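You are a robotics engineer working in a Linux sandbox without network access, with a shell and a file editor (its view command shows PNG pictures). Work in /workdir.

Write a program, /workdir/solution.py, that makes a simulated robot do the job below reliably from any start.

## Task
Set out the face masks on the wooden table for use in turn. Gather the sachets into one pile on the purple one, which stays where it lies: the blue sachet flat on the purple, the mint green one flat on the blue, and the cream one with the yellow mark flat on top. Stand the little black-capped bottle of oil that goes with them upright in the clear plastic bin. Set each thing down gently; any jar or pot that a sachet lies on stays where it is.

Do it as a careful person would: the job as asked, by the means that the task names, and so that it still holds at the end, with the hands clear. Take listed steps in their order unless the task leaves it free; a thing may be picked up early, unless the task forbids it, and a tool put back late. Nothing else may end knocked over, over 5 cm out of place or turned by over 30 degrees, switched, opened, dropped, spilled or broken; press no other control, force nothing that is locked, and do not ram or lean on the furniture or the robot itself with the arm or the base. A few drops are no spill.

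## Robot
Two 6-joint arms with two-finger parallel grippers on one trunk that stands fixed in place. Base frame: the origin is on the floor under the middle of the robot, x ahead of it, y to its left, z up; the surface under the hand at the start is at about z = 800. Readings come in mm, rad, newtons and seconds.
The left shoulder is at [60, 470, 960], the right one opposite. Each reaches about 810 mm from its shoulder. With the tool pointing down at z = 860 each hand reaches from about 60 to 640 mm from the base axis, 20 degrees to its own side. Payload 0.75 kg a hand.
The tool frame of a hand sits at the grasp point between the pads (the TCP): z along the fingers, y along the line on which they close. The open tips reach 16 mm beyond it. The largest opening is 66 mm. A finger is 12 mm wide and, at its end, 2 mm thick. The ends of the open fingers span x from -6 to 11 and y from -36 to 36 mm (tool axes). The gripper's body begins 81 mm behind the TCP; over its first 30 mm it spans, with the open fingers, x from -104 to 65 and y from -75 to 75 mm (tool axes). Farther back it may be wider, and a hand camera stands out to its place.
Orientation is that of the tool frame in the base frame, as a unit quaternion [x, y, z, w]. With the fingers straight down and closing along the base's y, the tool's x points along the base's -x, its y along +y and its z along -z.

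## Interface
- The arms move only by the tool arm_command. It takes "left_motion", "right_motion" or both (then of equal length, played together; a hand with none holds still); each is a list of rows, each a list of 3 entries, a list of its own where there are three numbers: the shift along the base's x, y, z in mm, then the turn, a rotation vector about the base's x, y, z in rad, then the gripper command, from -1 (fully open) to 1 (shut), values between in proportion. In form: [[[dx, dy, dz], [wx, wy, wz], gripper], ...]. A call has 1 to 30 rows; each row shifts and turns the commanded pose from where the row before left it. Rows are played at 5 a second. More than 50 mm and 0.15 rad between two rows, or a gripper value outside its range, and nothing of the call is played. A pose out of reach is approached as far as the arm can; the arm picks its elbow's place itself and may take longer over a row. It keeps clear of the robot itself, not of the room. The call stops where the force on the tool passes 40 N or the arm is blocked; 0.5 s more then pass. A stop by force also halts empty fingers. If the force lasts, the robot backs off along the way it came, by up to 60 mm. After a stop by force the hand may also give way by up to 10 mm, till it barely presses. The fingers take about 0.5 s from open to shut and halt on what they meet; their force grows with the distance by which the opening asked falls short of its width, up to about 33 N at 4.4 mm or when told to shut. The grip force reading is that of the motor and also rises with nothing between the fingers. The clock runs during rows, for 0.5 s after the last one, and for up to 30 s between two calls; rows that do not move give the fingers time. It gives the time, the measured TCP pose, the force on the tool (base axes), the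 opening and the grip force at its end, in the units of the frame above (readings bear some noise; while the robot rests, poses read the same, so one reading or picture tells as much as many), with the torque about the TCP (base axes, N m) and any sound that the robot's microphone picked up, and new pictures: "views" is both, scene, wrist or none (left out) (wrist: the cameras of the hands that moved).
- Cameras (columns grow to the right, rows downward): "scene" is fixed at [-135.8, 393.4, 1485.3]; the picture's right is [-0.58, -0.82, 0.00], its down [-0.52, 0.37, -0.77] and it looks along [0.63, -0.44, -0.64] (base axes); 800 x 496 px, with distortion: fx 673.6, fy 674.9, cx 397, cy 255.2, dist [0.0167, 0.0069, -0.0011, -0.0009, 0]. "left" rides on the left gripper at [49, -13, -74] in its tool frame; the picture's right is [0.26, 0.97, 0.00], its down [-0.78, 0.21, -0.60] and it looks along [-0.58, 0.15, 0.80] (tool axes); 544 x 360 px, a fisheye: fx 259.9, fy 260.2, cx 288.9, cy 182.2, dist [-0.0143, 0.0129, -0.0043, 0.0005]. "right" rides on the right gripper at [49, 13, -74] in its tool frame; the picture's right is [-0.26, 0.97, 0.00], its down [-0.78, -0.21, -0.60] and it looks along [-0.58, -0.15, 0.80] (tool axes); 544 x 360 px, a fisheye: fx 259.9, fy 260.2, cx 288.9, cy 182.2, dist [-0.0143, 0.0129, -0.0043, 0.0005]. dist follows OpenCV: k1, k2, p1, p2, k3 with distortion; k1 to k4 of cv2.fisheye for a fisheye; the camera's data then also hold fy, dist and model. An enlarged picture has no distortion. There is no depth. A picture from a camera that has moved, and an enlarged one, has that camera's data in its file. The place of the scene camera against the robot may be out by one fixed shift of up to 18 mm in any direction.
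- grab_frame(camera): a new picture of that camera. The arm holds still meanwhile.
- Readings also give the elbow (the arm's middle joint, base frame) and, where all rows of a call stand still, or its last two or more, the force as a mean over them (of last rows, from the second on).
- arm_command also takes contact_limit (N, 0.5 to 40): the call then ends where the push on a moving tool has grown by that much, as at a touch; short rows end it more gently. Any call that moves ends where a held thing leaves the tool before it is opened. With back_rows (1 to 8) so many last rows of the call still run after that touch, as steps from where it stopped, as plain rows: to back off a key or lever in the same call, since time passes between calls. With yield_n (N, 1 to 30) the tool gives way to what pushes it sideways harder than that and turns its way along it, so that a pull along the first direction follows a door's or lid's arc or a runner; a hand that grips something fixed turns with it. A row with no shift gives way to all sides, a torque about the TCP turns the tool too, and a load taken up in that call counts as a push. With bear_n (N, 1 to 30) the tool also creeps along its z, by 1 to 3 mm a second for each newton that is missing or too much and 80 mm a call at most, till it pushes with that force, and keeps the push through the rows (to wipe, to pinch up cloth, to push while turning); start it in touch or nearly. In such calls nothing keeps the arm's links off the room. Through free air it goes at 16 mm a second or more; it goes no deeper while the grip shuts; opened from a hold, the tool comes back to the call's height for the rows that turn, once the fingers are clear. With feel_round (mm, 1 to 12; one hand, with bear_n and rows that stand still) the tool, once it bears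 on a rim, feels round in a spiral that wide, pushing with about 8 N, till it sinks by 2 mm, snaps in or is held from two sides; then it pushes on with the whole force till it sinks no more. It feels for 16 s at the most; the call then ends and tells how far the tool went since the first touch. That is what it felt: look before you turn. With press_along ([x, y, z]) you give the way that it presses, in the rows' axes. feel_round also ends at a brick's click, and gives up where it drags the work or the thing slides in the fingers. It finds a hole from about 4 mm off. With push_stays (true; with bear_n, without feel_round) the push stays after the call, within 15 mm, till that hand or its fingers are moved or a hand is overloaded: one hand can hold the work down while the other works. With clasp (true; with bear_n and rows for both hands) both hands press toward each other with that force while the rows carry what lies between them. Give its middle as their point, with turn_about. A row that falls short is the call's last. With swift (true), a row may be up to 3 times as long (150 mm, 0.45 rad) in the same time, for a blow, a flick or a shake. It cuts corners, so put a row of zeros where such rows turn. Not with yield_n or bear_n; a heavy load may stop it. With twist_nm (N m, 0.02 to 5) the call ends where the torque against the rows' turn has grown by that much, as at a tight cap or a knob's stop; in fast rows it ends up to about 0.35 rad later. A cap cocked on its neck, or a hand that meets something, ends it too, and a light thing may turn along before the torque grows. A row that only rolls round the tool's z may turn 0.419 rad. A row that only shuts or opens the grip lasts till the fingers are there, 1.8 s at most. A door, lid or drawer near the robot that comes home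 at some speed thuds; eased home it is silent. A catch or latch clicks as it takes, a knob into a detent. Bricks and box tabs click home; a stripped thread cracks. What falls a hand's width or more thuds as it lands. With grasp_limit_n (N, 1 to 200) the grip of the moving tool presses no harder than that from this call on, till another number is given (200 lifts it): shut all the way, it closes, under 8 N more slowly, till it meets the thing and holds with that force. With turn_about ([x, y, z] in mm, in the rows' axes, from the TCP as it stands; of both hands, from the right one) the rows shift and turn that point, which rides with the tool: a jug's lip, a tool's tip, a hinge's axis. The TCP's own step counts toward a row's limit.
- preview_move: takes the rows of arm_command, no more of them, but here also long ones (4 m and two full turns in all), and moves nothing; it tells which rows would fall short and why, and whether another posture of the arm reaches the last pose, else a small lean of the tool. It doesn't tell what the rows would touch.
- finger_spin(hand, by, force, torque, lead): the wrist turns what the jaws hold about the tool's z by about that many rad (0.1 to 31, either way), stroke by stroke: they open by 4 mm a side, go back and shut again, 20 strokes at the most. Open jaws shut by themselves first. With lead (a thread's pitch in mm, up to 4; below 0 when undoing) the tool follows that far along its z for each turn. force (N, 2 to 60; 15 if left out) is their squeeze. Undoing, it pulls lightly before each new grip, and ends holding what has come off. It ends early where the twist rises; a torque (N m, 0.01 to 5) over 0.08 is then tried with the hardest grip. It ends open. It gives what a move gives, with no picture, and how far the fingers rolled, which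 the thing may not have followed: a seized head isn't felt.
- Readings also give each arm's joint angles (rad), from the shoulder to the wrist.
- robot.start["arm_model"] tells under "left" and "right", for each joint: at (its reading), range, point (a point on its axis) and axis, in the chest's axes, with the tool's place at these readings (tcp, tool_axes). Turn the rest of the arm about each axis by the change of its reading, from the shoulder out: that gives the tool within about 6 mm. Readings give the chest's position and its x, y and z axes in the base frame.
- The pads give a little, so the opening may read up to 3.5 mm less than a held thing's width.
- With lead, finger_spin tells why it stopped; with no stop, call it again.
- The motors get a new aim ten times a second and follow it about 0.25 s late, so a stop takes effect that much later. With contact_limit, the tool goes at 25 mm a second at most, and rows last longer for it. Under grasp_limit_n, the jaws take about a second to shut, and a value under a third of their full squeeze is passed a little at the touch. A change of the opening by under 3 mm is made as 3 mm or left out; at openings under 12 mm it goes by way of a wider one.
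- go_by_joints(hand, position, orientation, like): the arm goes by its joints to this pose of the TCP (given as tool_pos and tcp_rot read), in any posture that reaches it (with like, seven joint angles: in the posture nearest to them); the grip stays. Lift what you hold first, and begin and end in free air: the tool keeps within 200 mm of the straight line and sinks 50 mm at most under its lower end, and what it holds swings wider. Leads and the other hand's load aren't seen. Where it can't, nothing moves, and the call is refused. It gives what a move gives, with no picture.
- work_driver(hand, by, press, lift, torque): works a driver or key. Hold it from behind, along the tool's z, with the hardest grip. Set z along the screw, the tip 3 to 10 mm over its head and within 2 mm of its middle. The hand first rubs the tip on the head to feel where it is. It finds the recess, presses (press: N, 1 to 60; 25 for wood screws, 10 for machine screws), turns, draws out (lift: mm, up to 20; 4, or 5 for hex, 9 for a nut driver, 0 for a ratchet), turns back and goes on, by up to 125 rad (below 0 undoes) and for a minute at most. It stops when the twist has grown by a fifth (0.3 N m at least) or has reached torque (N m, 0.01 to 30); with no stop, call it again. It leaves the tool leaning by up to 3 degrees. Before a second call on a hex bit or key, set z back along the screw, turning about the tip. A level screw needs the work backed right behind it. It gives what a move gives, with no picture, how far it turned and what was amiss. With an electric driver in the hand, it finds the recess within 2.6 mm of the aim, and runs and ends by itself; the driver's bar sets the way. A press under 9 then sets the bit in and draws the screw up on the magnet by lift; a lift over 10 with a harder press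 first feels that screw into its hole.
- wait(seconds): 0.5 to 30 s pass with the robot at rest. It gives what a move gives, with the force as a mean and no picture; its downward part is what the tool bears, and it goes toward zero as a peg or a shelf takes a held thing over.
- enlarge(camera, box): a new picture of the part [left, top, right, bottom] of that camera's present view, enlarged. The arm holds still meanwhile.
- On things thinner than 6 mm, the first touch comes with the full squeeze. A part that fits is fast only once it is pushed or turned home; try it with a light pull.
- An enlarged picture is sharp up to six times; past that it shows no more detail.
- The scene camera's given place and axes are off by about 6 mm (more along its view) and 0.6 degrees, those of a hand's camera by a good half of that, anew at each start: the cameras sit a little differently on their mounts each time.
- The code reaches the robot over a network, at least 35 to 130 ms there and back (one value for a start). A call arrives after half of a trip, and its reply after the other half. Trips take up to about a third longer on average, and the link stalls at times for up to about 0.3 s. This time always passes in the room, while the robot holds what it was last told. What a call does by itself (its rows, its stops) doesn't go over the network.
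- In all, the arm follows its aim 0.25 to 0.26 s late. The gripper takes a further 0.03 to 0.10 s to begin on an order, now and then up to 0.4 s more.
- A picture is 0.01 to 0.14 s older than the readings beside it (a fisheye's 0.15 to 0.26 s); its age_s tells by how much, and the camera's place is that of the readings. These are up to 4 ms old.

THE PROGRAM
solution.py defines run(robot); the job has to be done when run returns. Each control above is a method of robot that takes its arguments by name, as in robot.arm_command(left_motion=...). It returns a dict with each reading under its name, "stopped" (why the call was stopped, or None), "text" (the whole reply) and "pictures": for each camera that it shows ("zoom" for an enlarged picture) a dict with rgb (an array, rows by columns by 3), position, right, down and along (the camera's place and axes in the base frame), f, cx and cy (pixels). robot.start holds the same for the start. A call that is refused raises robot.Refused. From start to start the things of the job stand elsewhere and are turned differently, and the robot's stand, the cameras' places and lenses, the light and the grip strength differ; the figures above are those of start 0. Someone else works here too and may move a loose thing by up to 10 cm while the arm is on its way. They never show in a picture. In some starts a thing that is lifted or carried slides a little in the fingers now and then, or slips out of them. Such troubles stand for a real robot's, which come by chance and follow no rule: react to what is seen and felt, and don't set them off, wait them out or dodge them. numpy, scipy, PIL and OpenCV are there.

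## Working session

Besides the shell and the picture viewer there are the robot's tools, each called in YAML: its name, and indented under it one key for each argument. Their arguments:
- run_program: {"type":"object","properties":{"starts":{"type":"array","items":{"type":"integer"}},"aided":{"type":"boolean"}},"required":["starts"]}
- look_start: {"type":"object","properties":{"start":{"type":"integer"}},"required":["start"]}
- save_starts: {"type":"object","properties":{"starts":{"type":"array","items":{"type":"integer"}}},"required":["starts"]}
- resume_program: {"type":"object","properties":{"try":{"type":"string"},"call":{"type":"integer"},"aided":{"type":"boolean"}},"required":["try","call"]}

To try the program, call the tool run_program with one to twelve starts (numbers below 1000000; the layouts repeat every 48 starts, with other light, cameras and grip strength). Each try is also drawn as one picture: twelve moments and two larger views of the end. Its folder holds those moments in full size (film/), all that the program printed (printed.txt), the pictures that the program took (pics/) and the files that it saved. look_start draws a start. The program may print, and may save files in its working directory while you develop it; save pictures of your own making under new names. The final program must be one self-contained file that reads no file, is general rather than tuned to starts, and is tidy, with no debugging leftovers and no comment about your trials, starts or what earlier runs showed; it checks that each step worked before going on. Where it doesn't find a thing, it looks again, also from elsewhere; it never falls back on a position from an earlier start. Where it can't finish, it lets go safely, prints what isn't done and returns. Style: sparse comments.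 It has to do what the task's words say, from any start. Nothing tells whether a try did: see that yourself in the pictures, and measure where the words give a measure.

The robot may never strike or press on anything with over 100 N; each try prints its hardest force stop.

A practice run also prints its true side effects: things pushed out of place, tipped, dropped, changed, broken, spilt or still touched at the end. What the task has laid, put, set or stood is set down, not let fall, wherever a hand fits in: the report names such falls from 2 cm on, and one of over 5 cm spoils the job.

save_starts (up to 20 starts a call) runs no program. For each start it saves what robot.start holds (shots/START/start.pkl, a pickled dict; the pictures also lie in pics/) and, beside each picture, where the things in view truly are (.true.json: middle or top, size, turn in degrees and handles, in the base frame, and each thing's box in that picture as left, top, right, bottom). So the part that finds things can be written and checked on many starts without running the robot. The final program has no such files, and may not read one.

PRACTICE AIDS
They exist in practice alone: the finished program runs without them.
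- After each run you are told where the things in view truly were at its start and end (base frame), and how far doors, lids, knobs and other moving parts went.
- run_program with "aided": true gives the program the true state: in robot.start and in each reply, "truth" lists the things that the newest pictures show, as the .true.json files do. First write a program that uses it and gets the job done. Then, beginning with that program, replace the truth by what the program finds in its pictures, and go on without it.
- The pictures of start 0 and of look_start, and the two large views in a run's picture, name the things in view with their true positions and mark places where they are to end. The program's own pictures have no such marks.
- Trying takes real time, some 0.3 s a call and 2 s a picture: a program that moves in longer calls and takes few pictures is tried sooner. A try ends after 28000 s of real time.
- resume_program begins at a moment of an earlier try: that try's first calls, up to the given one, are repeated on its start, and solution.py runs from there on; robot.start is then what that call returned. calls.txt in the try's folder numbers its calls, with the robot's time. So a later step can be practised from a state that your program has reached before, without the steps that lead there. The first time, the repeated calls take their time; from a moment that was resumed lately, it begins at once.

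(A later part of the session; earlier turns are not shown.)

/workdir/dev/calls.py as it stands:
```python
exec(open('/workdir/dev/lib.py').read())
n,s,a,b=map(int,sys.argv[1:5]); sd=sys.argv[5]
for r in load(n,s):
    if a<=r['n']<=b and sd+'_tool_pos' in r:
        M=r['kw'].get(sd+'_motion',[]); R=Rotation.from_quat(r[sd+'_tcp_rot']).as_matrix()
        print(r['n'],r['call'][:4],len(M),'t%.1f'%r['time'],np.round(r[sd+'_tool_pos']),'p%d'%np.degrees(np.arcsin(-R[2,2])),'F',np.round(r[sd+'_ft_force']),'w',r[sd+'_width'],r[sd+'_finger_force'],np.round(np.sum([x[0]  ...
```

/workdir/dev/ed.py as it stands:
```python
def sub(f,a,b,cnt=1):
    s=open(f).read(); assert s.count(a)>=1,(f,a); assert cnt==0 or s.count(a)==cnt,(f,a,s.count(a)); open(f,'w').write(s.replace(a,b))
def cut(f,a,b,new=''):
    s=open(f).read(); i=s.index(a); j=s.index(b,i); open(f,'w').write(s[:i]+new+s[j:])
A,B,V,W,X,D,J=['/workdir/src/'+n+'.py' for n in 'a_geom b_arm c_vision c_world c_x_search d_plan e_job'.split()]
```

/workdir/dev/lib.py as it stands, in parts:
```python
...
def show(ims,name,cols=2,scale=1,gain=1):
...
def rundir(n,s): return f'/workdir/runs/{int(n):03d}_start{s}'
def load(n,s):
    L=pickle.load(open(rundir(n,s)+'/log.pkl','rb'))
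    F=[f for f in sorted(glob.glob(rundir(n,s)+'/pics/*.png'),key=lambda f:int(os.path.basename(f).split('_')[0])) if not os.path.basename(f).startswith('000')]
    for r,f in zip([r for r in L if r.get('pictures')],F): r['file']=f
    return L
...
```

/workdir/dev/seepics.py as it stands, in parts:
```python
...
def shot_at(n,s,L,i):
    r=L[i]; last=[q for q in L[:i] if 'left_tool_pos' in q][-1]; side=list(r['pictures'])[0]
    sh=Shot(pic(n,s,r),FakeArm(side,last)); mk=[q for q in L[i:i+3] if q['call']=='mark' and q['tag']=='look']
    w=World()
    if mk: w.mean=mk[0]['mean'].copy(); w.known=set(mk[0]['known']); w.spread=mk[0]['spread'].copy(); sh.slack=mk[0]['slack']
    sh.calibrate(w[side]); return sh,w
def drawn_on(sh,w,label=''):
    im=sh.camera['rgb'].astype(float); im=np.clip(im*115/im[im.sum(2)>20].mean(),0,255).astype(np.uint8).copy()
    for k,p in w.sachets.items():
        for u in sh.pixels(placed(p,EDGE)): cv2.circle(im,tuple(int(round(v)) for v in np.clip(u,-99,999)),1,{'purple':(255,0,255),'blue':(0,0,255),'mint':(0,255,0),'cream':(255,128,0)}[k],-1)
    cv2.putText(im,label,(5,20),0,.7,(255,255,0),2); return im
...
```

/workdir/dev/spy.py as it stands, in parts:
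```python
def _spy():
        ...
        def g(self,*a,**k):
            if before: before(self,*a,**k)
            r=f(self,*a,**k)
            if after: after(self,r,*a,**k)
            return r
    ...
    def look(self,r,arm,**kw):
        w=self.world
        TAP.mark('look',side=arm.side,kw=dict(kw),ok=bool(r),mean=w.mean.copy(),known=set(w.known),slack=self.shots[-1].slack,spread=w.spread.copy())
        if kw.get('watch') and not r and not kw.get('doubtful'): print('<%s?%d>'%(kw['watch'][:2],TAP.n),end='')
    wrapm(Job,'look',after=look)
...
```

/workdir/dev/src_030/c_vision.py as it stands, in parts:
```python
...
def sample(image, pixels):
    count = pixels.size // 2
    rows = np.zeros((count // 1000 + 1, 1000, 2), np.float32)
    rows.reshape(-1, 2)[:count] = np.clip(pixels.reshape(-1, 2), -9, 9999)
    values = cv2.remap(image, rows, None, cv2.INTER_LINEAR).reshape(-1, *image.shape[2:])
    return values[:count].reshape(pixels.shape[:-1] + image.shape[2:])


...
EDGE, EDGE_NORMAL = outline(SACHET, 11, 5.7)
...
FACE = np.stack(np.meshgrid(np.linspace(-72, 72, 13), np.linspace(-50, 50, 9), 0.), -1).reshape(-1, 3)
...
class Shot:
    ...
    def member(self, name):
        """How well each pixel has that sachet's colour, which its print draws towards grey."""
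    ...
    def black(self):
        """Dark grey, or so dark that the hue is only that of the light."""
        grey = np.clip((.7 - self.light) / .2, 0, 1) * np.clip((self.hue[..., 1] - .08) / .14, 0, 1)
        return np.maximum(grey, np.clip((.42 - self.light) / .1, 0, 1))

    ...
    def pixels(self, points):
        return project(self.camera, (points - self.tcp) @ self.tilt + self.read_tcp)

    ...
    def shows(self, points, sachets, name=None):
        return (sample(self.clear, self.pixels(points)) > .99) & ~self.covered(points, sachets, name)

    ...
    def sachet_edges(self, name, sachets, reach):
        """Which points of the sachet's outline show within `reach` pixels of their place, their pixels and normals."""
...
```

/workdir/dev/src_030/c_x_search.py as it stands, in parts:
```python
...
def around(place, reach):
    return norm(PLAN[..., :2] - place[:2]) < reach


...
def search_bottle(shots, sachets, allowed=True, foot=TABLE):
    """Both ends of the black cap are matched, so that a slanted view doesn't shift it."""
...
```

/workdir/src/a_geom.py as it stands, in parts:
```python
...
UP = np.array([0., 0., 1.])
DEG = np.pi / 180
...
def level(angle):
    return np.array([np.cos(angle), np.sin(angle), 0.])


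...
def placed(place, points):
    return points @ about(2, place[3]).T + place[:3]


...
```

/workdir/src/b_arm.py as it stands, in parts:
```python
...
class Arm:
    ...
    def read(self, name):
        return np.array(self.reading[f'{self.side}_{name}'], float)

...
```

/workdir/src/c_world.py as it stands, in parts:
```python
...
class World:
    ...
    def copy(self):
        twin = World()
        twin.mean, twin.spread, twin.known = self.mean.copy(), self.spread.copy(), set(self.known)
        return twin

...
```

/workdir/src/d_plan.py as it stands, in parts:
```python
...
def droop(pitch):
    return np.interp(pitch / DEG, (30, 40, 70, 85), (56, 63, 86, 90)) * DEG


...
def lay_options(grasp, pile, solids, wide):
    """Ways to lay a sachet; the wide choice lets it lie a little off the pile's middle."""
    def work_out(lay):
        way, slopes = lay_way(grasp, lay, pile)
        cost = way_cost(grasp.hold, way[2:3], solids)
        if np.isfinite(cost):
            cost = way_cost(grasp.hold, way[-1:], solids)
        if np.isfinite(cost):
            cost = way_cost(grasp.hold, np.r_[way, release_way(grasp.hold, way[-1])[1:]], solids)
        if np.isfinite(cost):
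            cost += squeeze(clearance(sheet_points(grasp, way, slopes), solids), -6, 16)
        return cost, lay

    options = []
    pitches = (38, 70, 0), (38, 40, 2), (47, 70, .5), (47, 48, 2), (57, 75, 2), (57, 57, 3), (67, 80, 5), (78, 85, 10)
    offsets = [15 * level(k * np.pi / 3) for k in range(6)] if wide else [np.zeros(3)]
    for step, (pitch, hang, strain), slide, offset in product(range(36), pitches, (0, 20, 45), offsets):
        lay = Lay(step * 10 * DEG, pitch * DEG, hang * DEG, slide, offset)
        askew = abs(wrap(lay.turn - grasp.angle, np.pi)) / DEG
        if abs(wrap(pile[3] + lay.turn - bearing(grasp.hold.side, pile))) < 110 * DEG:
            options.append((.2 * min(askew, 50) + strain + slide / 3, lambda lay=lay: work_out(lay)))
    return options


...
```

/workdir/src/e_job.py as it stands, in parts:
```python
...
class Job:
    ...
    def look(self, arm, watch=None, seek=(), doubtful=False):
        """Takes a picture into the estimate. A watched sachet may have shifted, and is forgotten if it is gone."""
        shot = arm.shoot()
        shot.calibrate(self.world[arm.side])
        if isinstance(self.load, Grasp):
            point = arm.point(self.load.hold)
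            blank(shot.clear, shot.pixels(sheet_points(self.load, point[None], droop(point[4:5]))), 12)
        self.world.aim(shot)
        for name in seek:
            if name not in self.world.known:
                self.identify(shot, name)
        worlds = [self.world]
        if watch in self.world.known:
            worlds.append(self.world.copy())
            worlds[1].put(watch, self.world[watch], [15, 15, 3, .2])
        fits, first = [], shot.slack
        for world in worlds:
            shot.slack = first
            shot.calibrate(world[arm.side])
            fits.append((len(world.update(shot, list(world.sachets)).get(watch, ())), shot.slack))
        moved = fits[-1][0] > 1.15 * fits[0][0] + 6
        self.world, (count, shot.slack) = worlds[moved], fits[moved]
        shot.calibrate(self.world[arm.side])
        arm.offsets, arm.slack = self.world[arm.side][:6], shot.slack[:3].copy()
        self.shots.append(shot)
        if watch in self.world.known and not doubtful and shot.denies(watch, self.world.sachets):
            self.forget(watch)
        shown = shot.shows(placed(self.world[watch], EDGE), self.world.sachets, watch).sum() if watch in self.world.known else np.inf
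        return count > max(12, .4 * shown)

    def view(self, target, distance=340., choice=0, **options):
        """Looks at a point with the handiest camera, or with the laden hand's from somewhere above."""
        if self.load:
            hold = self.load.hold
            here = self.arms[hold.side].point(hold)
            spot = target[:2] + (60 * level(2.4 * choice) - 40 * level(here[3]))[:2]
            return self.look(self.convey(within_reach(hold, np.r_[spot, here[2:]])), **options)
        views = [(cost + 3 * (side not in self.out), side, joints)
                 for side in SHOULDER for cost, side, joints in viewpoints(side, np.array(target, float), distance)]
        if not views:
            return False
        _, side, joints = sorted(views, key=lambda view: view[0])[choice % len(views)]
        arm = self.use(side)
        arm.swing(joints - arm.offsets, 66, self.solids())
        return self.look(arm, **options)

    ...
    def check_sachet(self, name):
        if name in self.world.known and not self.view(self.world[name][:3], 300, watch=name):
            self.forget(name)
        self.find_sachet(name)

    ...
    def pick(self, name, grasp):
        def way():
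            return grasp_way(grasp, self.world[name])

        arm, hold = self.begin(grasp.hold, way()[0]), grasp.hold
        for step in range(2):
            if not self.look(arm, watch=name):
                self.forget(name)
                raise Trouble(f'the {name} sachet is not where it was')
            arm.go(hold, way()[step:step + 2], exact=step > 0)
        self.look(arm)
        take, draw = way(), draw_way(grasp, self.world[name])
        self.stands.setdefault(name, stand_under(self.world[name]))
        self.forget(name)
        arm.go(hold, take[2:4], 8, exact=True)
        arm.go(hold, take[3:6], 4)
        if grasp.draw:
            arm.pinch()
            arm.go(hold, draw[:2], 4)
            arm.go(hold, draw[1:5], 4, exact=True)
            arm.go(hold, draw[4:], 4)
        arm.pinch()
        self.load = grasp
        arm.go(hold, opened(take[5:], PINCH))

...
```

run_program:
  starts: [11,31,28,40,9,0]

```text
start 11: the program ran to its end; ended at 235 s after 121 calls; force stops 0; side effects: none; picture: runs/031_start11/film.png
truly, at the start (base frame, mm): oil dropper bottle middle [450.0, 120.0, 840.0], turned -90.0 degrees; clear organiser bin top [550.0, -101.0, 803.0], turned 176.0 degrees; face mask sachet middle [420.0, -20.0, 897.0], turned -90.0 degrees; face mask sachet middle [628.0, 154.0, 802.0], turned -69.0 degrees; face mask sachet middle [630.0, 330.0, 855.0], turned -90.0 degrees; face mask sachet middle [430.0, 260.0, 855.0], turned -90.0 degrees; cotton bud pot middle [420.0, -20.0, 847.0], turned -90.0 degrees; lid middle [450.0, 120.0, 874.0], turned -90.0 degrees; clear organiser bin middle [550.0, -101.0, 837.0], turned 176.0 degrees; clay mask jar middle [430.0, 260.0, 825.0], turned -90.0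 degrees
truly, at the end (base frame, mm): oil dropper bottle middle [450.0, 120.0, 840.0], turned -90.0 degrees; clear organiser bin top [550.0, -101.0, 803.0], turned 176.0 degrees; face mask sachet middle [636.0, 163.0, 807.0]; face mask sachet middle [628.0, 154.0, 802.0], turned -69.0 degrees; face mask sachet middle [627.0, 158.0, 811.0]; face mask sachet middle [626.0, 148.0, 815.0]; lid middle [430.0, 258.0, 848.0], turned -90.0 degrees; dial middle [0.0, -720.0, 868.0], turned to 0.0 degrees (shut 0.0, open 355.0); clay mask jar middle [430.0, 258.0, 825.0], turned -90.0 degrees; kitchen timer middle [0.0, -720.0, 837.0], turned -170.0 degrees
truly, parts that move: dial turns from 0 (shut) to 355 (open) degrees: 0 at the start, 0 to 0 on the way, 0 at the end
views 5
bl ld f166 p20 w2.1/0 >+1 p47/48 s0W (6 12 t-4) 
mi lu f102 p20 w2.0/2 w1.7/0 >-59 p47/48 s0 (-2 -4 t1) 
cr lu f90 p20 w1.1/1 w1.8/4 >-59 p38/40 s0 (5 -6 t-5) Done: the sachets are piled and the bottle stands in the bin.

start 31: the program ran to its end; ended at 284 s after 148 calls; force stops 0; side effects: none; picture: runs/031_start31/film.png
truly, at the start (base frame, mm): oil dropper bottle middle [300.0, -60.0, 840.0], turned -90.0 degrees; clear organiser bin top [436.0, -237.0, 803.0], turned -84.0 degrees; face mask sachet middle [270.0, -200.0, 897.0], turned -90.0 degrees; face mask sachet middle [570.0, -20.0, 802.0], turned -139.0 degrees; face mask sachet middle [480.0, 150.0, 855.0], turned -90.0 degrees; face mask sachet middle [280.0, 80.0, 855.0], turned -90.0 degrees; lid middle [300.0, -60.0, 874.0], turned -90.0 degrees; cotton bud pot middle [270.0, -200.0, 847.0], turned -90.0 degrees; clay mask jar middle [280.0, 80.0, 825.0], turned -90.0 degrees; clear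 organiser bin middle [436.0, -237.0, 837.0], turned -84.0 degrees; face cream jar middle [480.0, 150.0, 825.0], turned -90.0 degrees
truly, at the end (base frame, mm): oil dropper bottle middle [300.0, -60.0, 840.0], turned -90.0 degrees; clear organiser bin top [436.0, -237.0, 803.0], turned -84.0 degrees; face mask sachet middle [588.0, -12.0, 807.0]; face mask sachet middle [570.0, -20.0, 802.0], turned -139.0 degrees; face mask sachet middle [579.0, -12.0, 811.0]; face mask sachet middle [563.0, -4.0, 815.0]; cotton bud pot middle [270.0, -200.0, 847.0], turned -90.0 degrees; clear organiser bin middle [436.0, -237.0, 837.0], turned -84.0 degrees
views 11
bl ru f90 p20 w1.9/0 w2.1/0 >+21 p47/48 s0 (14 2 t3) 
mi ru f78 p20 w1.9/3 w2.1/1 >+31 p47/48 s0 (4 2 t1) 
cr lu f90 p20 w1.7/1 w1.7/3 >-29 p47/48 s20 ~131 (-17 5 t14) Done: the sachets are piled and the bottle stands in the bin.

start 28: the program ran to its end; ended at 158 s after 74 calls; force stops 0; side effects: none; picture: runs/031_start28/film.png
truly, at the start (base frame, mm): oil dropper bottle middle [350.0, -106.0, 840.0], turned -90.0 degrees; clear organiser bin top [478.0, -309.0, 803.0], turned 166.0 degrees; face mask sachet middle [320.0, -246.0, 897.0], turned -90.0 degrees; face mask sachet middle [628.0, -98.0, 802.0], turned 74.0 degrees; face mask sachet middle [530.0, 104.0, 855.0], turned -90.0 degrees; face mask sachet middle [330.0, 34.0, 855.0], turned -90.0 degrees; lid middle [350.0, -106.0, 874.0], turned -90.0 degrees; clay mask jar middle [330.0, 34.0, 825.0], turned -90.0 degrees; cotton bud pot middle [320.0, -246.0, 847.0], turned -90.0 degrees; clear organiser bin middle [478.0, -309.0, 837.0], turned 166.0 degrees; face cream jar middle [530.0, 104.0, 825.0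], turned -90.0 degrees
truly, at the end (base frame, mm): oil dropper bottle middle [350.0, -106.0, 840.0], turned -90.0 degrees; clear organiser bin top [478.0, -309.0, 803.0], turned 166.0 degrees; face mask sachet middle [320.0, -246.0, 897.0], turned -90.0 degrees; face mask sachet middle [628.0, -98.0, 802.0], turned 74.0 degrees; face mask sachet middle [530.0, 104.0, 855.0], turned -90.0 degrees; face mask sachet middle [330.0, 34.0, 855.0], turned -90.0 degrees; cotton bud pot middle [320.0, -246.0, 847.0], turned -90.0 degrees; clear organiser bin middle [478.0, -309.0, 837.0], turned 166.0 degrees
views 8
bl rd f0 p20 <bl?34>Setback: the blue sachet is not where it was
@34 
bl rd f0 p20 <bl?46>Setback: the blue sachet is not where it was
@46 
bl rd f0 p20 <bl?58>Setback: the blue sachet is not where it was
@58 
bl rd f0 p20 <bl?70>Setback: the blue sachet is not where it was
@70 Not done: the blue sachet is not on the pile; the mint sachet is not on the pile; the cream sachet is not on the pile

start 40: the program ran to its end; ended at 257 s after 131 calls; force stops 0; side effects: none; picture: runs/031_start40/film.png
truly, at the start (base frame, mm): oil dropper bottle middle [350.0, -117.0, 840.0], turned -90.0 degrees; clear organiser bin top [469.0, -298.0, 803.0], turned 173.0 degrees; face mask sachet middle [320.0, -257.0, 897.0], turned -90.0 degrees; face mask sachet middle [617.0, -80.0, 802.0], turned -100.0 degrees; face mask sachet middle [530.0, 93.0, 855.0], turned -90.0 degrees; face mask sachet middle [330.0, 23.0, 855.0], turned -90.0 degrees; clay mask jar middle [330.0, 23.0, 825.0], turned -90.0 degrees; lid middle [350.0, -117.0, 874.0], turned -90.0 degrees; face cream jar middle [530.0, 93.0, 825.0], turned -90.0 degrees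; cotton bud pot middle [320.0, -257.0, 847.0], turned -90.0 degrees; clear organiser bin middle [469.0, -298.0, 837.0], turned 173.0 degrees
truly, at the end (base frame, mm): oil dropper bottle middle [350.0, -117.0, 840.0], turned -90.0 degrees; clear organiser bin top [469.0, -298.0, 803.0], turned 173.0 degrees; face mask sachet middle [614.0, -67.0, 807.0]; face mask sachet middle [617.0, -81.0, 802.0], turned -100.0 degrees; face mask sachet middle [628.0, -67.0, 811.0]; face mask sachet middle [611.0, -70.0, 814.0]; cotton bud pot middle [320.0, -255.0, 847.0], turned -90.0 degrees; clear organiser bin middle [469.0, -298.0, 837.0], turned 173.0 degrees
views 8
bl ru f90 p20 w1.8/0 w2.1/2 >+80 p38/40 s20 (12 6 t7) 
mi ru f78 p20 w2.1/3 w2.4/0 >+20 p47/48 s0 (8 0 t-2) 
cr lu f90 p20 w1.2/1 w1.2/32 >-30 p38/40 s45W (-11 0 t-11) Done: the sachets are piled and the bottle stands in the bin.

start 9: the program ran to its end; ended at 227 s after 124 calls; force stops 0; side effects: none; picture: runs/031_start9/film.png
truly, at the start (base frame, mm): oil dropper bottle middle [400.0, 56.0, 840.0], turned -90.0 degrees; clear organiser bin top [530.0, -134.0, 803.0], turned 0.0 degrees; face mask sachet middle [370.0, -84.0, 897.0], turned -90.0 degrees; face mask sachet middle [527.0, 90.0, 802.0], turned 118.0 degrees; face mask sachet middle [580.0, 266.0, 855.0], turned -90.0 degrees; face mask sachet middle [380.0, 196.0, 855.0], turned -90.0 degrees; cotton bud pot middle [370.0, -84.0, 847.0], turned -90.0 degrees; lid middle [400.0, 56.0, 874.0], turned -90.0 degrees; clay mask jar middle [380.0, 196.0, 825.0], turned -90.0 degrees; clear organiser bin middle [530.0, -134.0, 837.0], turned 0.0 degrees; face cream jar middle [580.0, 266.0, 825.0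], turned -90.0 degrees
truly, at the end (base frame, mm): oil dropper bottle middle [400.0, 56.0, 840.0], turned -90.0 degrees; clear organiser bin top [530.0, -134.0, 803.0], turned 0.0 degrees; face mask sachet middle [533.0, 92.0, 806.0]; face mask sachet middle [527.0, 90.0, 802.0], turned 118.0 degrees; face mask sachet middle [526.0, 83.0, 811.0]; face mask sachet middle [527.0, 88.0, 815.0]; lid middle [380.0, 196.0, 848.0], turned -90.0 degrees; dial middle [-50.0, -720.0, 868.0], turned to 0.0 degrees (shut 0.0, open 355.0)
truly, parts that move: dial turns from 0 (shut) to 355 (open) degrees: 0 at the start, 0 to 0 on the way, 0 at the end
views 5
bl ru f90 p20 w1.8/0 w1.8/1 >+38 p47/48 s45 (8 2 t0) 
mi lu f78 p34 w1.4/1 w1.8/1 >-82 p57/57 s0 (7 -6 t-7) 
cr lu f90 p20 w1.4/1 w1.8/0 >-62 p38/40 s0 (-4 1 t-3) Done: the sachets are piled and the bottle stands in the bin.

start 0: the program ran to its end; ended at 467 s after 290 calls; force stops 0; side effects: none; picture: runs/031_start0/film.png
truly, at the start (base frame, mm): oil dropper bottle middle [400.0, 64.0, 840.0], turned -90.0 degrees; face mask sachet middle [370.0, -76.0, 897.0], turned -90.0 degrees; face mask sachet middle [520.0, 162.0, 802.0], turned 96.0 degrees; face mask sachet middle [580.0, 274.0, 855.0], turned -90.0 degrees; face mask sachet middle [380.0, 204.0, 855.0], turned -90.0 degrees; cotton bud pot middle [370.0, -76.0, 847.0], turned -90.0 degrees; lid middle [400.0, 64.0, 874.0], turned -90.0 degrees; clear organiser bin middle [521.0, -115.0, 837.0], turned -176.0 degrees; clay mask jar middle [380.0, 204.0, 825.0], turned -90.0 degrees
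truly, at the end (base frame, mm): oil dropper bottle middle [400.0, 64.0, 840.0], turned -90.0 degrees; clear organiser bin top [521.0, -115.0, 803.0], turned -176.0 degrees; face mask sachet middle [475.0, 100.0, 806.0]; face mask sachet middle [526.0, 170.0, 803.0]; face mask sachet middle [579.0, 273.0, 855.0], turned -90.0 degrees; face mask sachet middle [393.0, 229.0, 855.0], turned -163.0 degrees; lid middle [380.0, 204.0, 848.0], turned -90.0 degrees
views 5
bl ld f0 p20 w1.4/2 >+55 p78/85 s0 <bl?49>Setback: the blue sachet is not to be seen
@109 Setback: the blue sachet is not to be seen
@169 Setback: the blue sachet is not to be seen
@229 Setback: the blue sachet is not to be seen
@289 Not done: the blue sachet is not on the pile; the mint sachet is not on the pile; the cream sachet is not on the pile
```

```bash
cd /workdir; export OMP_NUM_THREADS=1 OPENBLAS_NUM_THREADS=1; cat dev/seepics.py; python dev/calls.py 31 0 21 50 left | cut -c1-160; python dev/calls.py 31 28 28 36 right | cut -c1-160; cat > dev/seefilm.py <<'E'
exec(open('/workdir/dev/lib.py').read())
n,s=sys.argv[1:3]; F=sorted(glob.glob(rundir(n,s)+'/film/*.png')); ims=[]
for k in sys.argv[3:]:
    im=cv2.imread(F[int(k)])[:,:,::-1].copy(); cv2.putText(im,os.path.basename(F[int(k)]),(5,20),0,.6,(255,255,0),2); ims.append(im)
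show(ims,'b',2,.8,1.3)
E
ls runs/031_start0/film; python dev/seepics.py 31 0 38 41 49 52
```

```text
exec(open('/workdir/dev/lib.py').read())
def shot_at(n,s,L,i):
    r=L[i]; last=[q for q in L[:i] if 'left_tool_pos' in q][-1]; side=list(r['pictures'])[0]
    sh=Shot(pic(n,s,r),FakeArm(side,last)); mk=[q for q in L[i:i+3] if q['call']=='mark' and q['tag']=='look']
    w=World()
    if mk: w.mean=mk[0]['mean'].copy(); w.known=set(mk[0]['known']); w.spread=mk[0]['spread'].copy(); sh.slack=mk[0]['slack']
    sh.calibrate(w[side]); return sh,w
def drawn_on(sh,w,label=''):
    im=sh.camera['rgb'].astype(float); im=np.clip(im*115/im[im.sum(2)>20].mean(),0,255).astype(np.uint8).copy()
    for k,p in w.sachets.items():
        for u in sh.pixels(placed(p,EDGE)): cv2.circle(im,tuple(int(round(v)) for v in np.clip(u,-99,999)),1,{'purple':(255,0,255),'blue':(0,0,255),'mint':(0,255,0),'cream':(255,128,0)}[k],-1)
    cv2.putText(im,label,(5,20),0,.7,(255,255,0),2); return im
if __name__=='__main__':
    n,s=int(sys.argv[1]),int(sys.argv[2]); L=load(n,s); want=[int(a) for a in sys.argv[3:]]
    I=[i for i,r in enumerate(L) if r.get('file') and list(r['pictures'])[0] in SHOULDER]; print([L[i]['n'] for i in I])
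    show([drawn_on(*shot_at(n,s,L,i),str(L[i]['n'])) for i in I if L[i]['n'] in want],'a',cols=3,scale=.9)
21 arm_ 24 t52.5 [ 242.  -73. 1026.] p22 F [ 0. 18. -1.] w 47.0 0.1 [ -43. -615.  -75.] 
22 wait 0 t53.7 [ 242.  -74. 1026.] p22 F [ 0. 18. -1.] w 47.0 0.0  
24 arm_ 7 t56.2 [262. -70. 958.] p22 F [-0. -4.  5.] w 47.0 0.1 [ 22.   5. -72.] 
25 wait 0 t57.4 [262. -70. 957.] p22 F [-1. -4.  5.] w 47.0 0.0  
27 arm_ 6 t59.7 [270. -69. 896.] p22 F [-2. -1.  4.] w 47.0 0.2 [  8.  -0. -60.] 
28 arm_ 1 t60.5 [271. -71. 897.] p22 F [-1. 21.  3.] w 47.0 0.0 [ 1. -3.  6.] 
29 wait 0 t61.7 [271. -71. 897.] p22 F [-1. 20.  4.] w 47.0 0.1  
31 arm_ 6 t63.9 [316. -70. 897.] p22 F [-4. 22.  4.] w 47.0 0.1 [46. -0. -0.] 
32 arm_ 7 t65.9 [312. -72. 917.] p22 F [ 1.  1. -8.] w 14.4 0.0 [-7. -0. 45.] 
33 arm_ 1 t67.0 [312. -72. 920.] p22 F [  2. -14.  -7.] w 1.4 2.1 [0. 0. 0.] 
34 wait 0 t68.2 [312. -72. 920.] p22 F [  2. -14.  -7.] w 1.4 2.0  
35 arm_ 18 t72.5 [ 300.   11. 1072.] p71 F [-1. -0. -8.] w 1.4 1.7 [-12.  90. 147.] 
36 arm_ 18 t76.7 [ 502.  253. 1064.] p86 F [-21.  10. -11.] w 1.3 1.8 [203. 239. -28.] 
37 wait 0 t78.0 [ 502.  254. 1064.] p86 F [-21.  10. -11.] w 1.3 2.5  
39 arm_ 7 t80.4 [ 543.  233. 1007.] p86 F [-23.  12.  -8.] w 1.2 0.6 [ 43. -23. -57.] 
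40 wait 0 t81.6 [ 543.  233. 1007.] p86 F [-24.  12.  -7.] w 1.2 1.5  
42 arm_ 30 t88.6 [486. 118. 862.] p80 F [ 4. -4.  5.] w 1.2 0.9 [ -59. -115. -150.] 
43 arm_ 2 t89.7 [482. 112. 849.] p80 F [ 3. -3.  6.] w 1.3 1.7 [ -3.  -5. -13.] 
44 arm_ 3 t90.9 [490. 123. 850.] p80 F [ 22. -20.  -3.] w 23.8 0.1 [11.  9. 27.] 
45 arm_ 8 t93.3 [468.  93. 839.] p80 F [-17.  20.  -1.] w 23.8 0.1 [-25. -32. -32.] 
46 arm_ 11 t96.2 [431. 104. 989.] p80 F [ 19. -20.   4.] w 23.8 0.1 [-41.  17. 167.] 
47 arm_ 5 t97.9 [ 503.  185. 1027.] p86 F [ 2. -2. -8.] w 66.0 0.1 [73. 81. 42.] 
48 wait 0 t99.1 [ 503.  185. 1028.] p86 F [12. -7.  0.] w 66.0 0.0  
50 arm_ 8 t101.9 [ 430.  229. 1088.] p75 F [16. -9.  7.] w 66.0 0.1 [-76.  45.  49.] 
29 arm_ 18 t68.3 [ 203. -255. 1031.] p21 F [-2. 11. -0.] w 47.9 0.2 [ -93. -195. -104.] 
30 wait 0 t69.4 [ 203. -255. 1031.] p21 F [-4. 10. -0.] w 47.9 0.1  
32 arm_ 7 t72.0 [ 220. -252.  964.] p20 F [-2.  0.  5.] w 47.9 0.0 [ 17.   4. -71.] 
33 wait 0 t73.0 [ 220. -252.  963.] p20 F [-1.  1.  4.] w 47.9 0.0  
35 arm_ 4 t74.9 [ 220. -252.  963.] p20 F [-1. -1.  5.] w 47.9 0.0 [0. 0. 0.] 
36 arm_ 12 t77.9 [ 157. -254.  982.] p19 F [  3.   1. -10.] w 47.9 0.0 [-66.   0.  25.] 
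00_0s.png
01_28s.png
02_52s.png
03_78s.png
04_109s.png
05_142s.png
06_171s.png
07_215s.png
08_268s.png
09_336s.png
10_394s.png
11_467s.png
[6, 9, 12, 16, 19, 23, 26, 30, 38, 41, 49, 52, 55, 58, 61, 65, 68, 71, 74, 78, 81, 85, 89, 92, 96, 100, 103, 106, 109, 112, 115, 118, 122, 125, 128, 132, 135, 138, 141, 145, 149, 152, 156, 160, 163, 166, 169, 172, 175, 178, 182, 185, 188, 192, 195, 198, 201, 205, 209, 212, 216, 220, 223, 226, 229, 232, 235, 238, 242, 245, 248, 252, 255, 258, 261, 265, 269, 272, 276, 280, 283, 286, 289]
```

View /workdir/view/a.png

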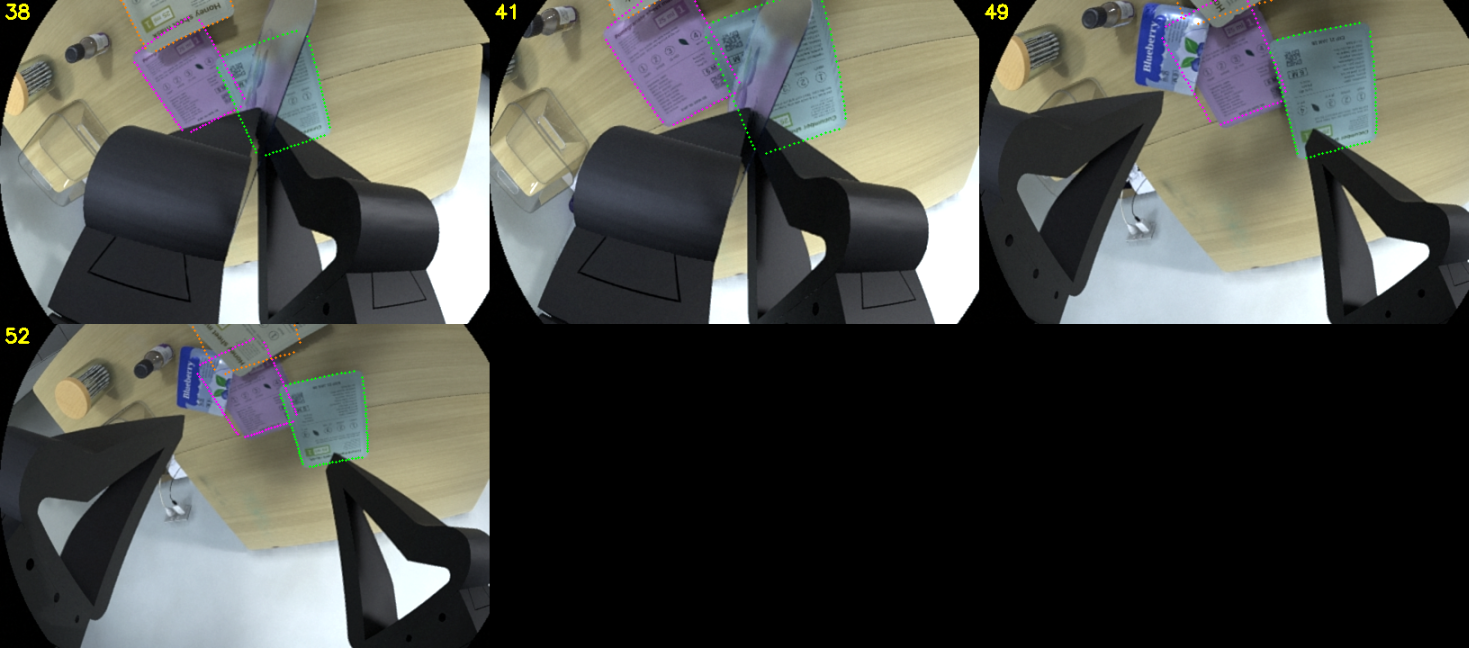

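```bash
cd /workdir; export OMP_NUM_THREADS=1 OPENBLAS_NUM_THREADS=1; pkill -f tplan.py; python - <<'E'
exec(open('dev/ed.py').read())
sub(D,"(57, 75, 2), (57, 57, 3), (67, 80, 5), (78, 85, 10)","(57, 68, 2), (57, 57, 3), (66, 66, 9)")
sub(D,"(30, 40, 70, 85), (56, 63, 86, 90)","(30, 40, 70, 85), (48, 55, 80, 90)")
E
python dev/seepics.py 31 28 31 34 46 | tail -0; python dev/tplan.py 0 6 7 36 47 48 54 55
```

```text
 0 | ld f166 h -14 p20/70 > +16 a24 p47/48 s 0 c30W | lu f 90 h -90 p20/70 > -84 a 0 p47/70 s 0 c11 | lu f102 h -78 p20/70 > -74 a 2 p38/70 s 0 c3 30s
 6 | ld f  0 h  +0 p20/70 > +53 a60 p57/57 s 0 c30 | lu f 90 h -90 p20/70 > -77 a20 p57/68 s 0 c12 | lu f102 h -78 p20/70 > -77 a 8 p57/68 s 0 c5 11s
 7 | ru f102 h+102 p20/70 > +30 a18 p66/66 s 0 c17 | lu f 90 h -90 p20/70 > -80 a80 p47/48 s 0 c12 | lu f 78 h-102 p20/70 > -30 a18 p57/57 s 0 c9 12s
36 | ld f 14 h +14 p20/70 > +12 a16 p57/57 s 0 c16 | lu f 90 h -90 p20/70 >-108 a 0 p57/68 s 0 c7 | lu f 90 h -90 p20/70 >-108 a 0 p57/68 s 0 c7 10s
47 | ld f  0 h  +0 p20/70 > +56 a30 p47/70 s 0 c12 | lu f 90 h -90 p20/70 > -64 a 0 p57/68 s 0 c2 | lu f 90 h -90 p20/70 > -64 a 0 p38/70 s 0 c0 4s
48 | ld f  0 h  +0 p20/70 > +57 a50 p66/66 s 0 c42 | lu f 90 h -90 p20/70 > -83 a 0 p57/68 s 0 c10 | lu f102 h -79 p20/70 > -73 a 2 p38/70 s 0 c5 10s
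54 | ld f  0 h  -1 p20/70 >  +6 a10 p47/70 s 0 c21 | lu f 90 h -91 p20/70 > -74 a20 p57/68 s 0 c12 | lu f102 h -78 p20/70 > -64 a18 p38/70 s 0 c5 10s
55 | ru f102 h+101 p20/70 > +31 a18 p57/68 s 0 c19 | lu f 90 h -90 p20/70 > -79 a80 p47/48 s 0 c12 | lu f 90 h -91 p20/70 > -29 a30 p57/57 s 0 c9 12sException ignored on flushing sys.stdout:
BrokenPipeError: [Errno 32] Broken pipe
```

View /workdir/view/a.png

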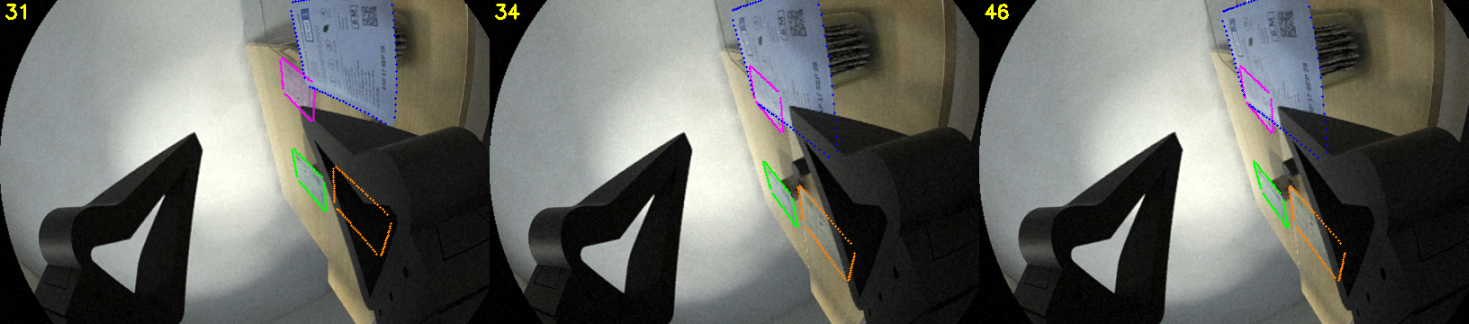

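```bash
cd /workdir; export OMP_NUM_THREADS=1 OPENBLAS_NUM_THREADS=1; cat > dev/fits.py <<'E'
__name__='x'; exec(open('/workdir/dev/seepics.py').read())
import re
rows=[]
for d in sorted(glob.glob('/workdir/runs/03[01]_*'))+sorted(glob.glob('/workdir/runs/024_*')):
    n,s=map(int,re.findall(r'(\d+)_start(\d+)',d)[0])
    if not os.path.exists(d+'/log.pkl'): continue
    L=load(n,s); name=None
    for i,r in enumerate(L):
        if r['call']=='mark' and r['tag']=='pick': name=r['name']; k=0; g=r['grasp']
        if r['call']=='mark' and r['tag']=='look' and name and r['kw'].get('watch')==name and k<2:
            k+=1
            if 'file' not in L[i-1]: continue
            sh,w=shot_at(n,s,L,i-1)
            if name not in w.known: continue
            found,px,nm=sh.sachet_edges(name,w.sachets,3); miss=((sh.pixels(placed(w[name],EDGE[found]))-px)*nm).sum(1)
            shown=sh.shows(placed(w[name],EDGE),w.sachets,name).sum(); c=(np.abs(miss)<1.2).sum()
            pts=placed(w[name],FACE); col=sample(sh.member(name),sh.pixels(pts))[sh.shows(pts,w.sachets,name)]
            rows.append((c/max(shown,1),c,shown,n,s,name,k,round(g[0]/DEG)%180,r['ok'],round(float(col.mean()),2),len(found)))
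rows.sort()
for k in (1,2):
    R=[r for r in rows if r[6]==k]; print(k,len(R),np.percentile([r[0] for r in R],[10,50]))
    for r in R[:7]: print('%.2f'%r[0],*r[1:])
E
python dev/fits.py
```

```text
1 57 [0.79 0.93]
0.59 35 59 24 127 cream 1 90 True 0.95 37
0.59 38 64 31 31 cream 1 90 True 0.94 40
0.62 37 60 24 127 blue 1 90 True 0.98 37
0.73 44 60 30 31 blue 1 90 True 1.0 44
0.77 46 60 31 31 blue 1 90 True 1.0 46
0.79 37 47 24 132 blue 1 14 True 0.98 37
0.80 39 49 31 28 blue 1 0 True 0.98 39
2 57 [0.72 0.88]
0.36 21 58 31 28 blue 2 0 False 0.73 27
0.37 21 57 31 28 blue 2 0 False 0.76 26
0.38 22 58 31 28 blue 2 0 False 0.76 24
0.41 24 58 31 28 blue 2 0 False 0.74 29
0.68 43 63 31 31 cream 2 90 True 0.97 44
0.70 47 67 30 31 blue 2 90 True 1.0 47
0.74 39 53 24 127 cream 2 90 True 0.97 41
```

```bash
cd /workdir; export OMP_NUM_THREADS=1 OPENBLAS_NUM_THREADS=1; python - <<'E'
exec(open('dev/ed.py').read())
sub(J,'''        """Takes a picture into the estimate. A watched sachet may have shifted, and is forgotten if it is gone."""''',
'''        """Takes a picture into the estimate, and tells how much of a watched sachet's outline fits, shifted or not."""''')
sub(J,'''        shown = shot.shows(placed(self.world[watch], EDGE), self.world.sachets, watch).sum() if watch in self.world.known else np.inf
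        return count > max(12, .4 * shown)''','''        if watch not in self.world.known:
            return 0.
        return count / max(shot.shows(placed(self.world[watch], EDGE), self.world.sachets, watch).sum(), 40)''')
sub(J,"""        if not views:
            return False""","""        if not views:
            return 0.""")
sub(J,"and not self.view(self.world[name][:3], 300, watch=name):","and self.view(self.world[name][:3], 300, watch=name) < .4:")
sub(J,"""        for step in range(2):
            if not self.look(arm, watch=name):""","""        for step, least in enumerate((.4, .25)):
            if self.look(arm, watch=name) < least:""")
sub('dev/spy.py',"ok=bool(r)","ok=r")
sub('dev/spy.py',"and not r and not kw.get('doubtful'): print('<%s?%d>'%(kw['watch'][:2],TAP.n),end='')","and r<.5 and not kw.get('doubtful'): print('<%s%.2f?%d>'%(kw['watch'][:2],r,TAP.n),end='')")
E
cat > dev/bpics.py <<'E'
__name__='x'; exec(open('/workdir/dev/seepics.py').read())
n,s=int(sys.argv[1]),int(sys.argv[2]); L=load(n,s); want=[int(a) for a in sys.argv[3:]]; ims=[]
for i,r in enumerate(L):
    if r.get('file') and r['n'] in want:
        sh,w=shot_at(n,s,L,i); sc,p=search_bottle([sh],w.sachets,around(w['bottle'],20)); im=drawn_on(sh,w,'%d %.2f %s'%(r['n'],sc,np.round(p-w['bottle'])[:2]))
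        for z in (0,65,83):
            for a in np.arange(20)*np.pi/10: cv2.circle(im,tuple(np.round(sh.pixels(w['bottle'][:3]+z*UP+(16 if z==0 else 12)*level(a))).astype(int).tolist()),0,(255,0,0),-1)
        c=np.round(sh.pixels(w['bottle'][:3]+50*UP)).astype(int); b=(sh.black()*sh.clear*255).astype(np.uint8)
        ims+=[im,cv2.resize(np.hstack([cv2.getRectSubPix(q,(90,120),tuple(map(float,c))) for q in (im,np.dstack([b]*3))]),None,fx=3,fy=3)]
show(ims,'a',4,.7)
E
cat runs/024_start122/printed.txt runs/024_start102/printed.txt | grep -A1 bottle | cut -c1-200
```

```text
bottle l p50 Setback: the bottle is not where it was
@150 
bottle l p50 Setback: the bottle is not where it was
@175 
bottle l p50 Setback: the bottle is not where it was
@200 
bottle l p50 Setback: the bottle is not where it was
@225 Not done: the bottle does not stand in the bin
Setback: the right arm stopped: stopped in row 3 (right hand): the force on the tool passed its limit at 40 N (the readings are from after the stop); the commanded pose is now the measured one
--
bottle r p50 Setback: the bottle is not where it was
@101 
bottle r p50 Setback: the bottle is not where it was
@126 
bottle r p50 
```

```bash
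cd /workdir; export OMP_NUM_THREADS=1 OPENBLAS_NUM_THREADS=1; python dev/bpics.py 24 122 147 150 172 175; cp view/a.png view/b.png; python dev/bpics.py 24 102 98 101; python -c "
import cv2,numpy as np
a=cv2.imread('view/a.png');b=cv2.imread('view/b.png');cv2.imwrite('view/a.png',np.vstack([b,a]))"
```

```text
Traceback (most recent call last):
  File "/workdir/dev/bpics.py", line 2, in <module>
    n,s=int(sys.argv[1]),int(sys.argv[2]); L=load(n,s); want=[int(a) for a in sys.argv[3:]]; ims=[]
                                             ~~~~^^^^^
  File "<string>", line 30, in load
FileNotFoundError: [Errno 2] No such file or directory: '/workdir/runs/024_start102/log.pkl'
```

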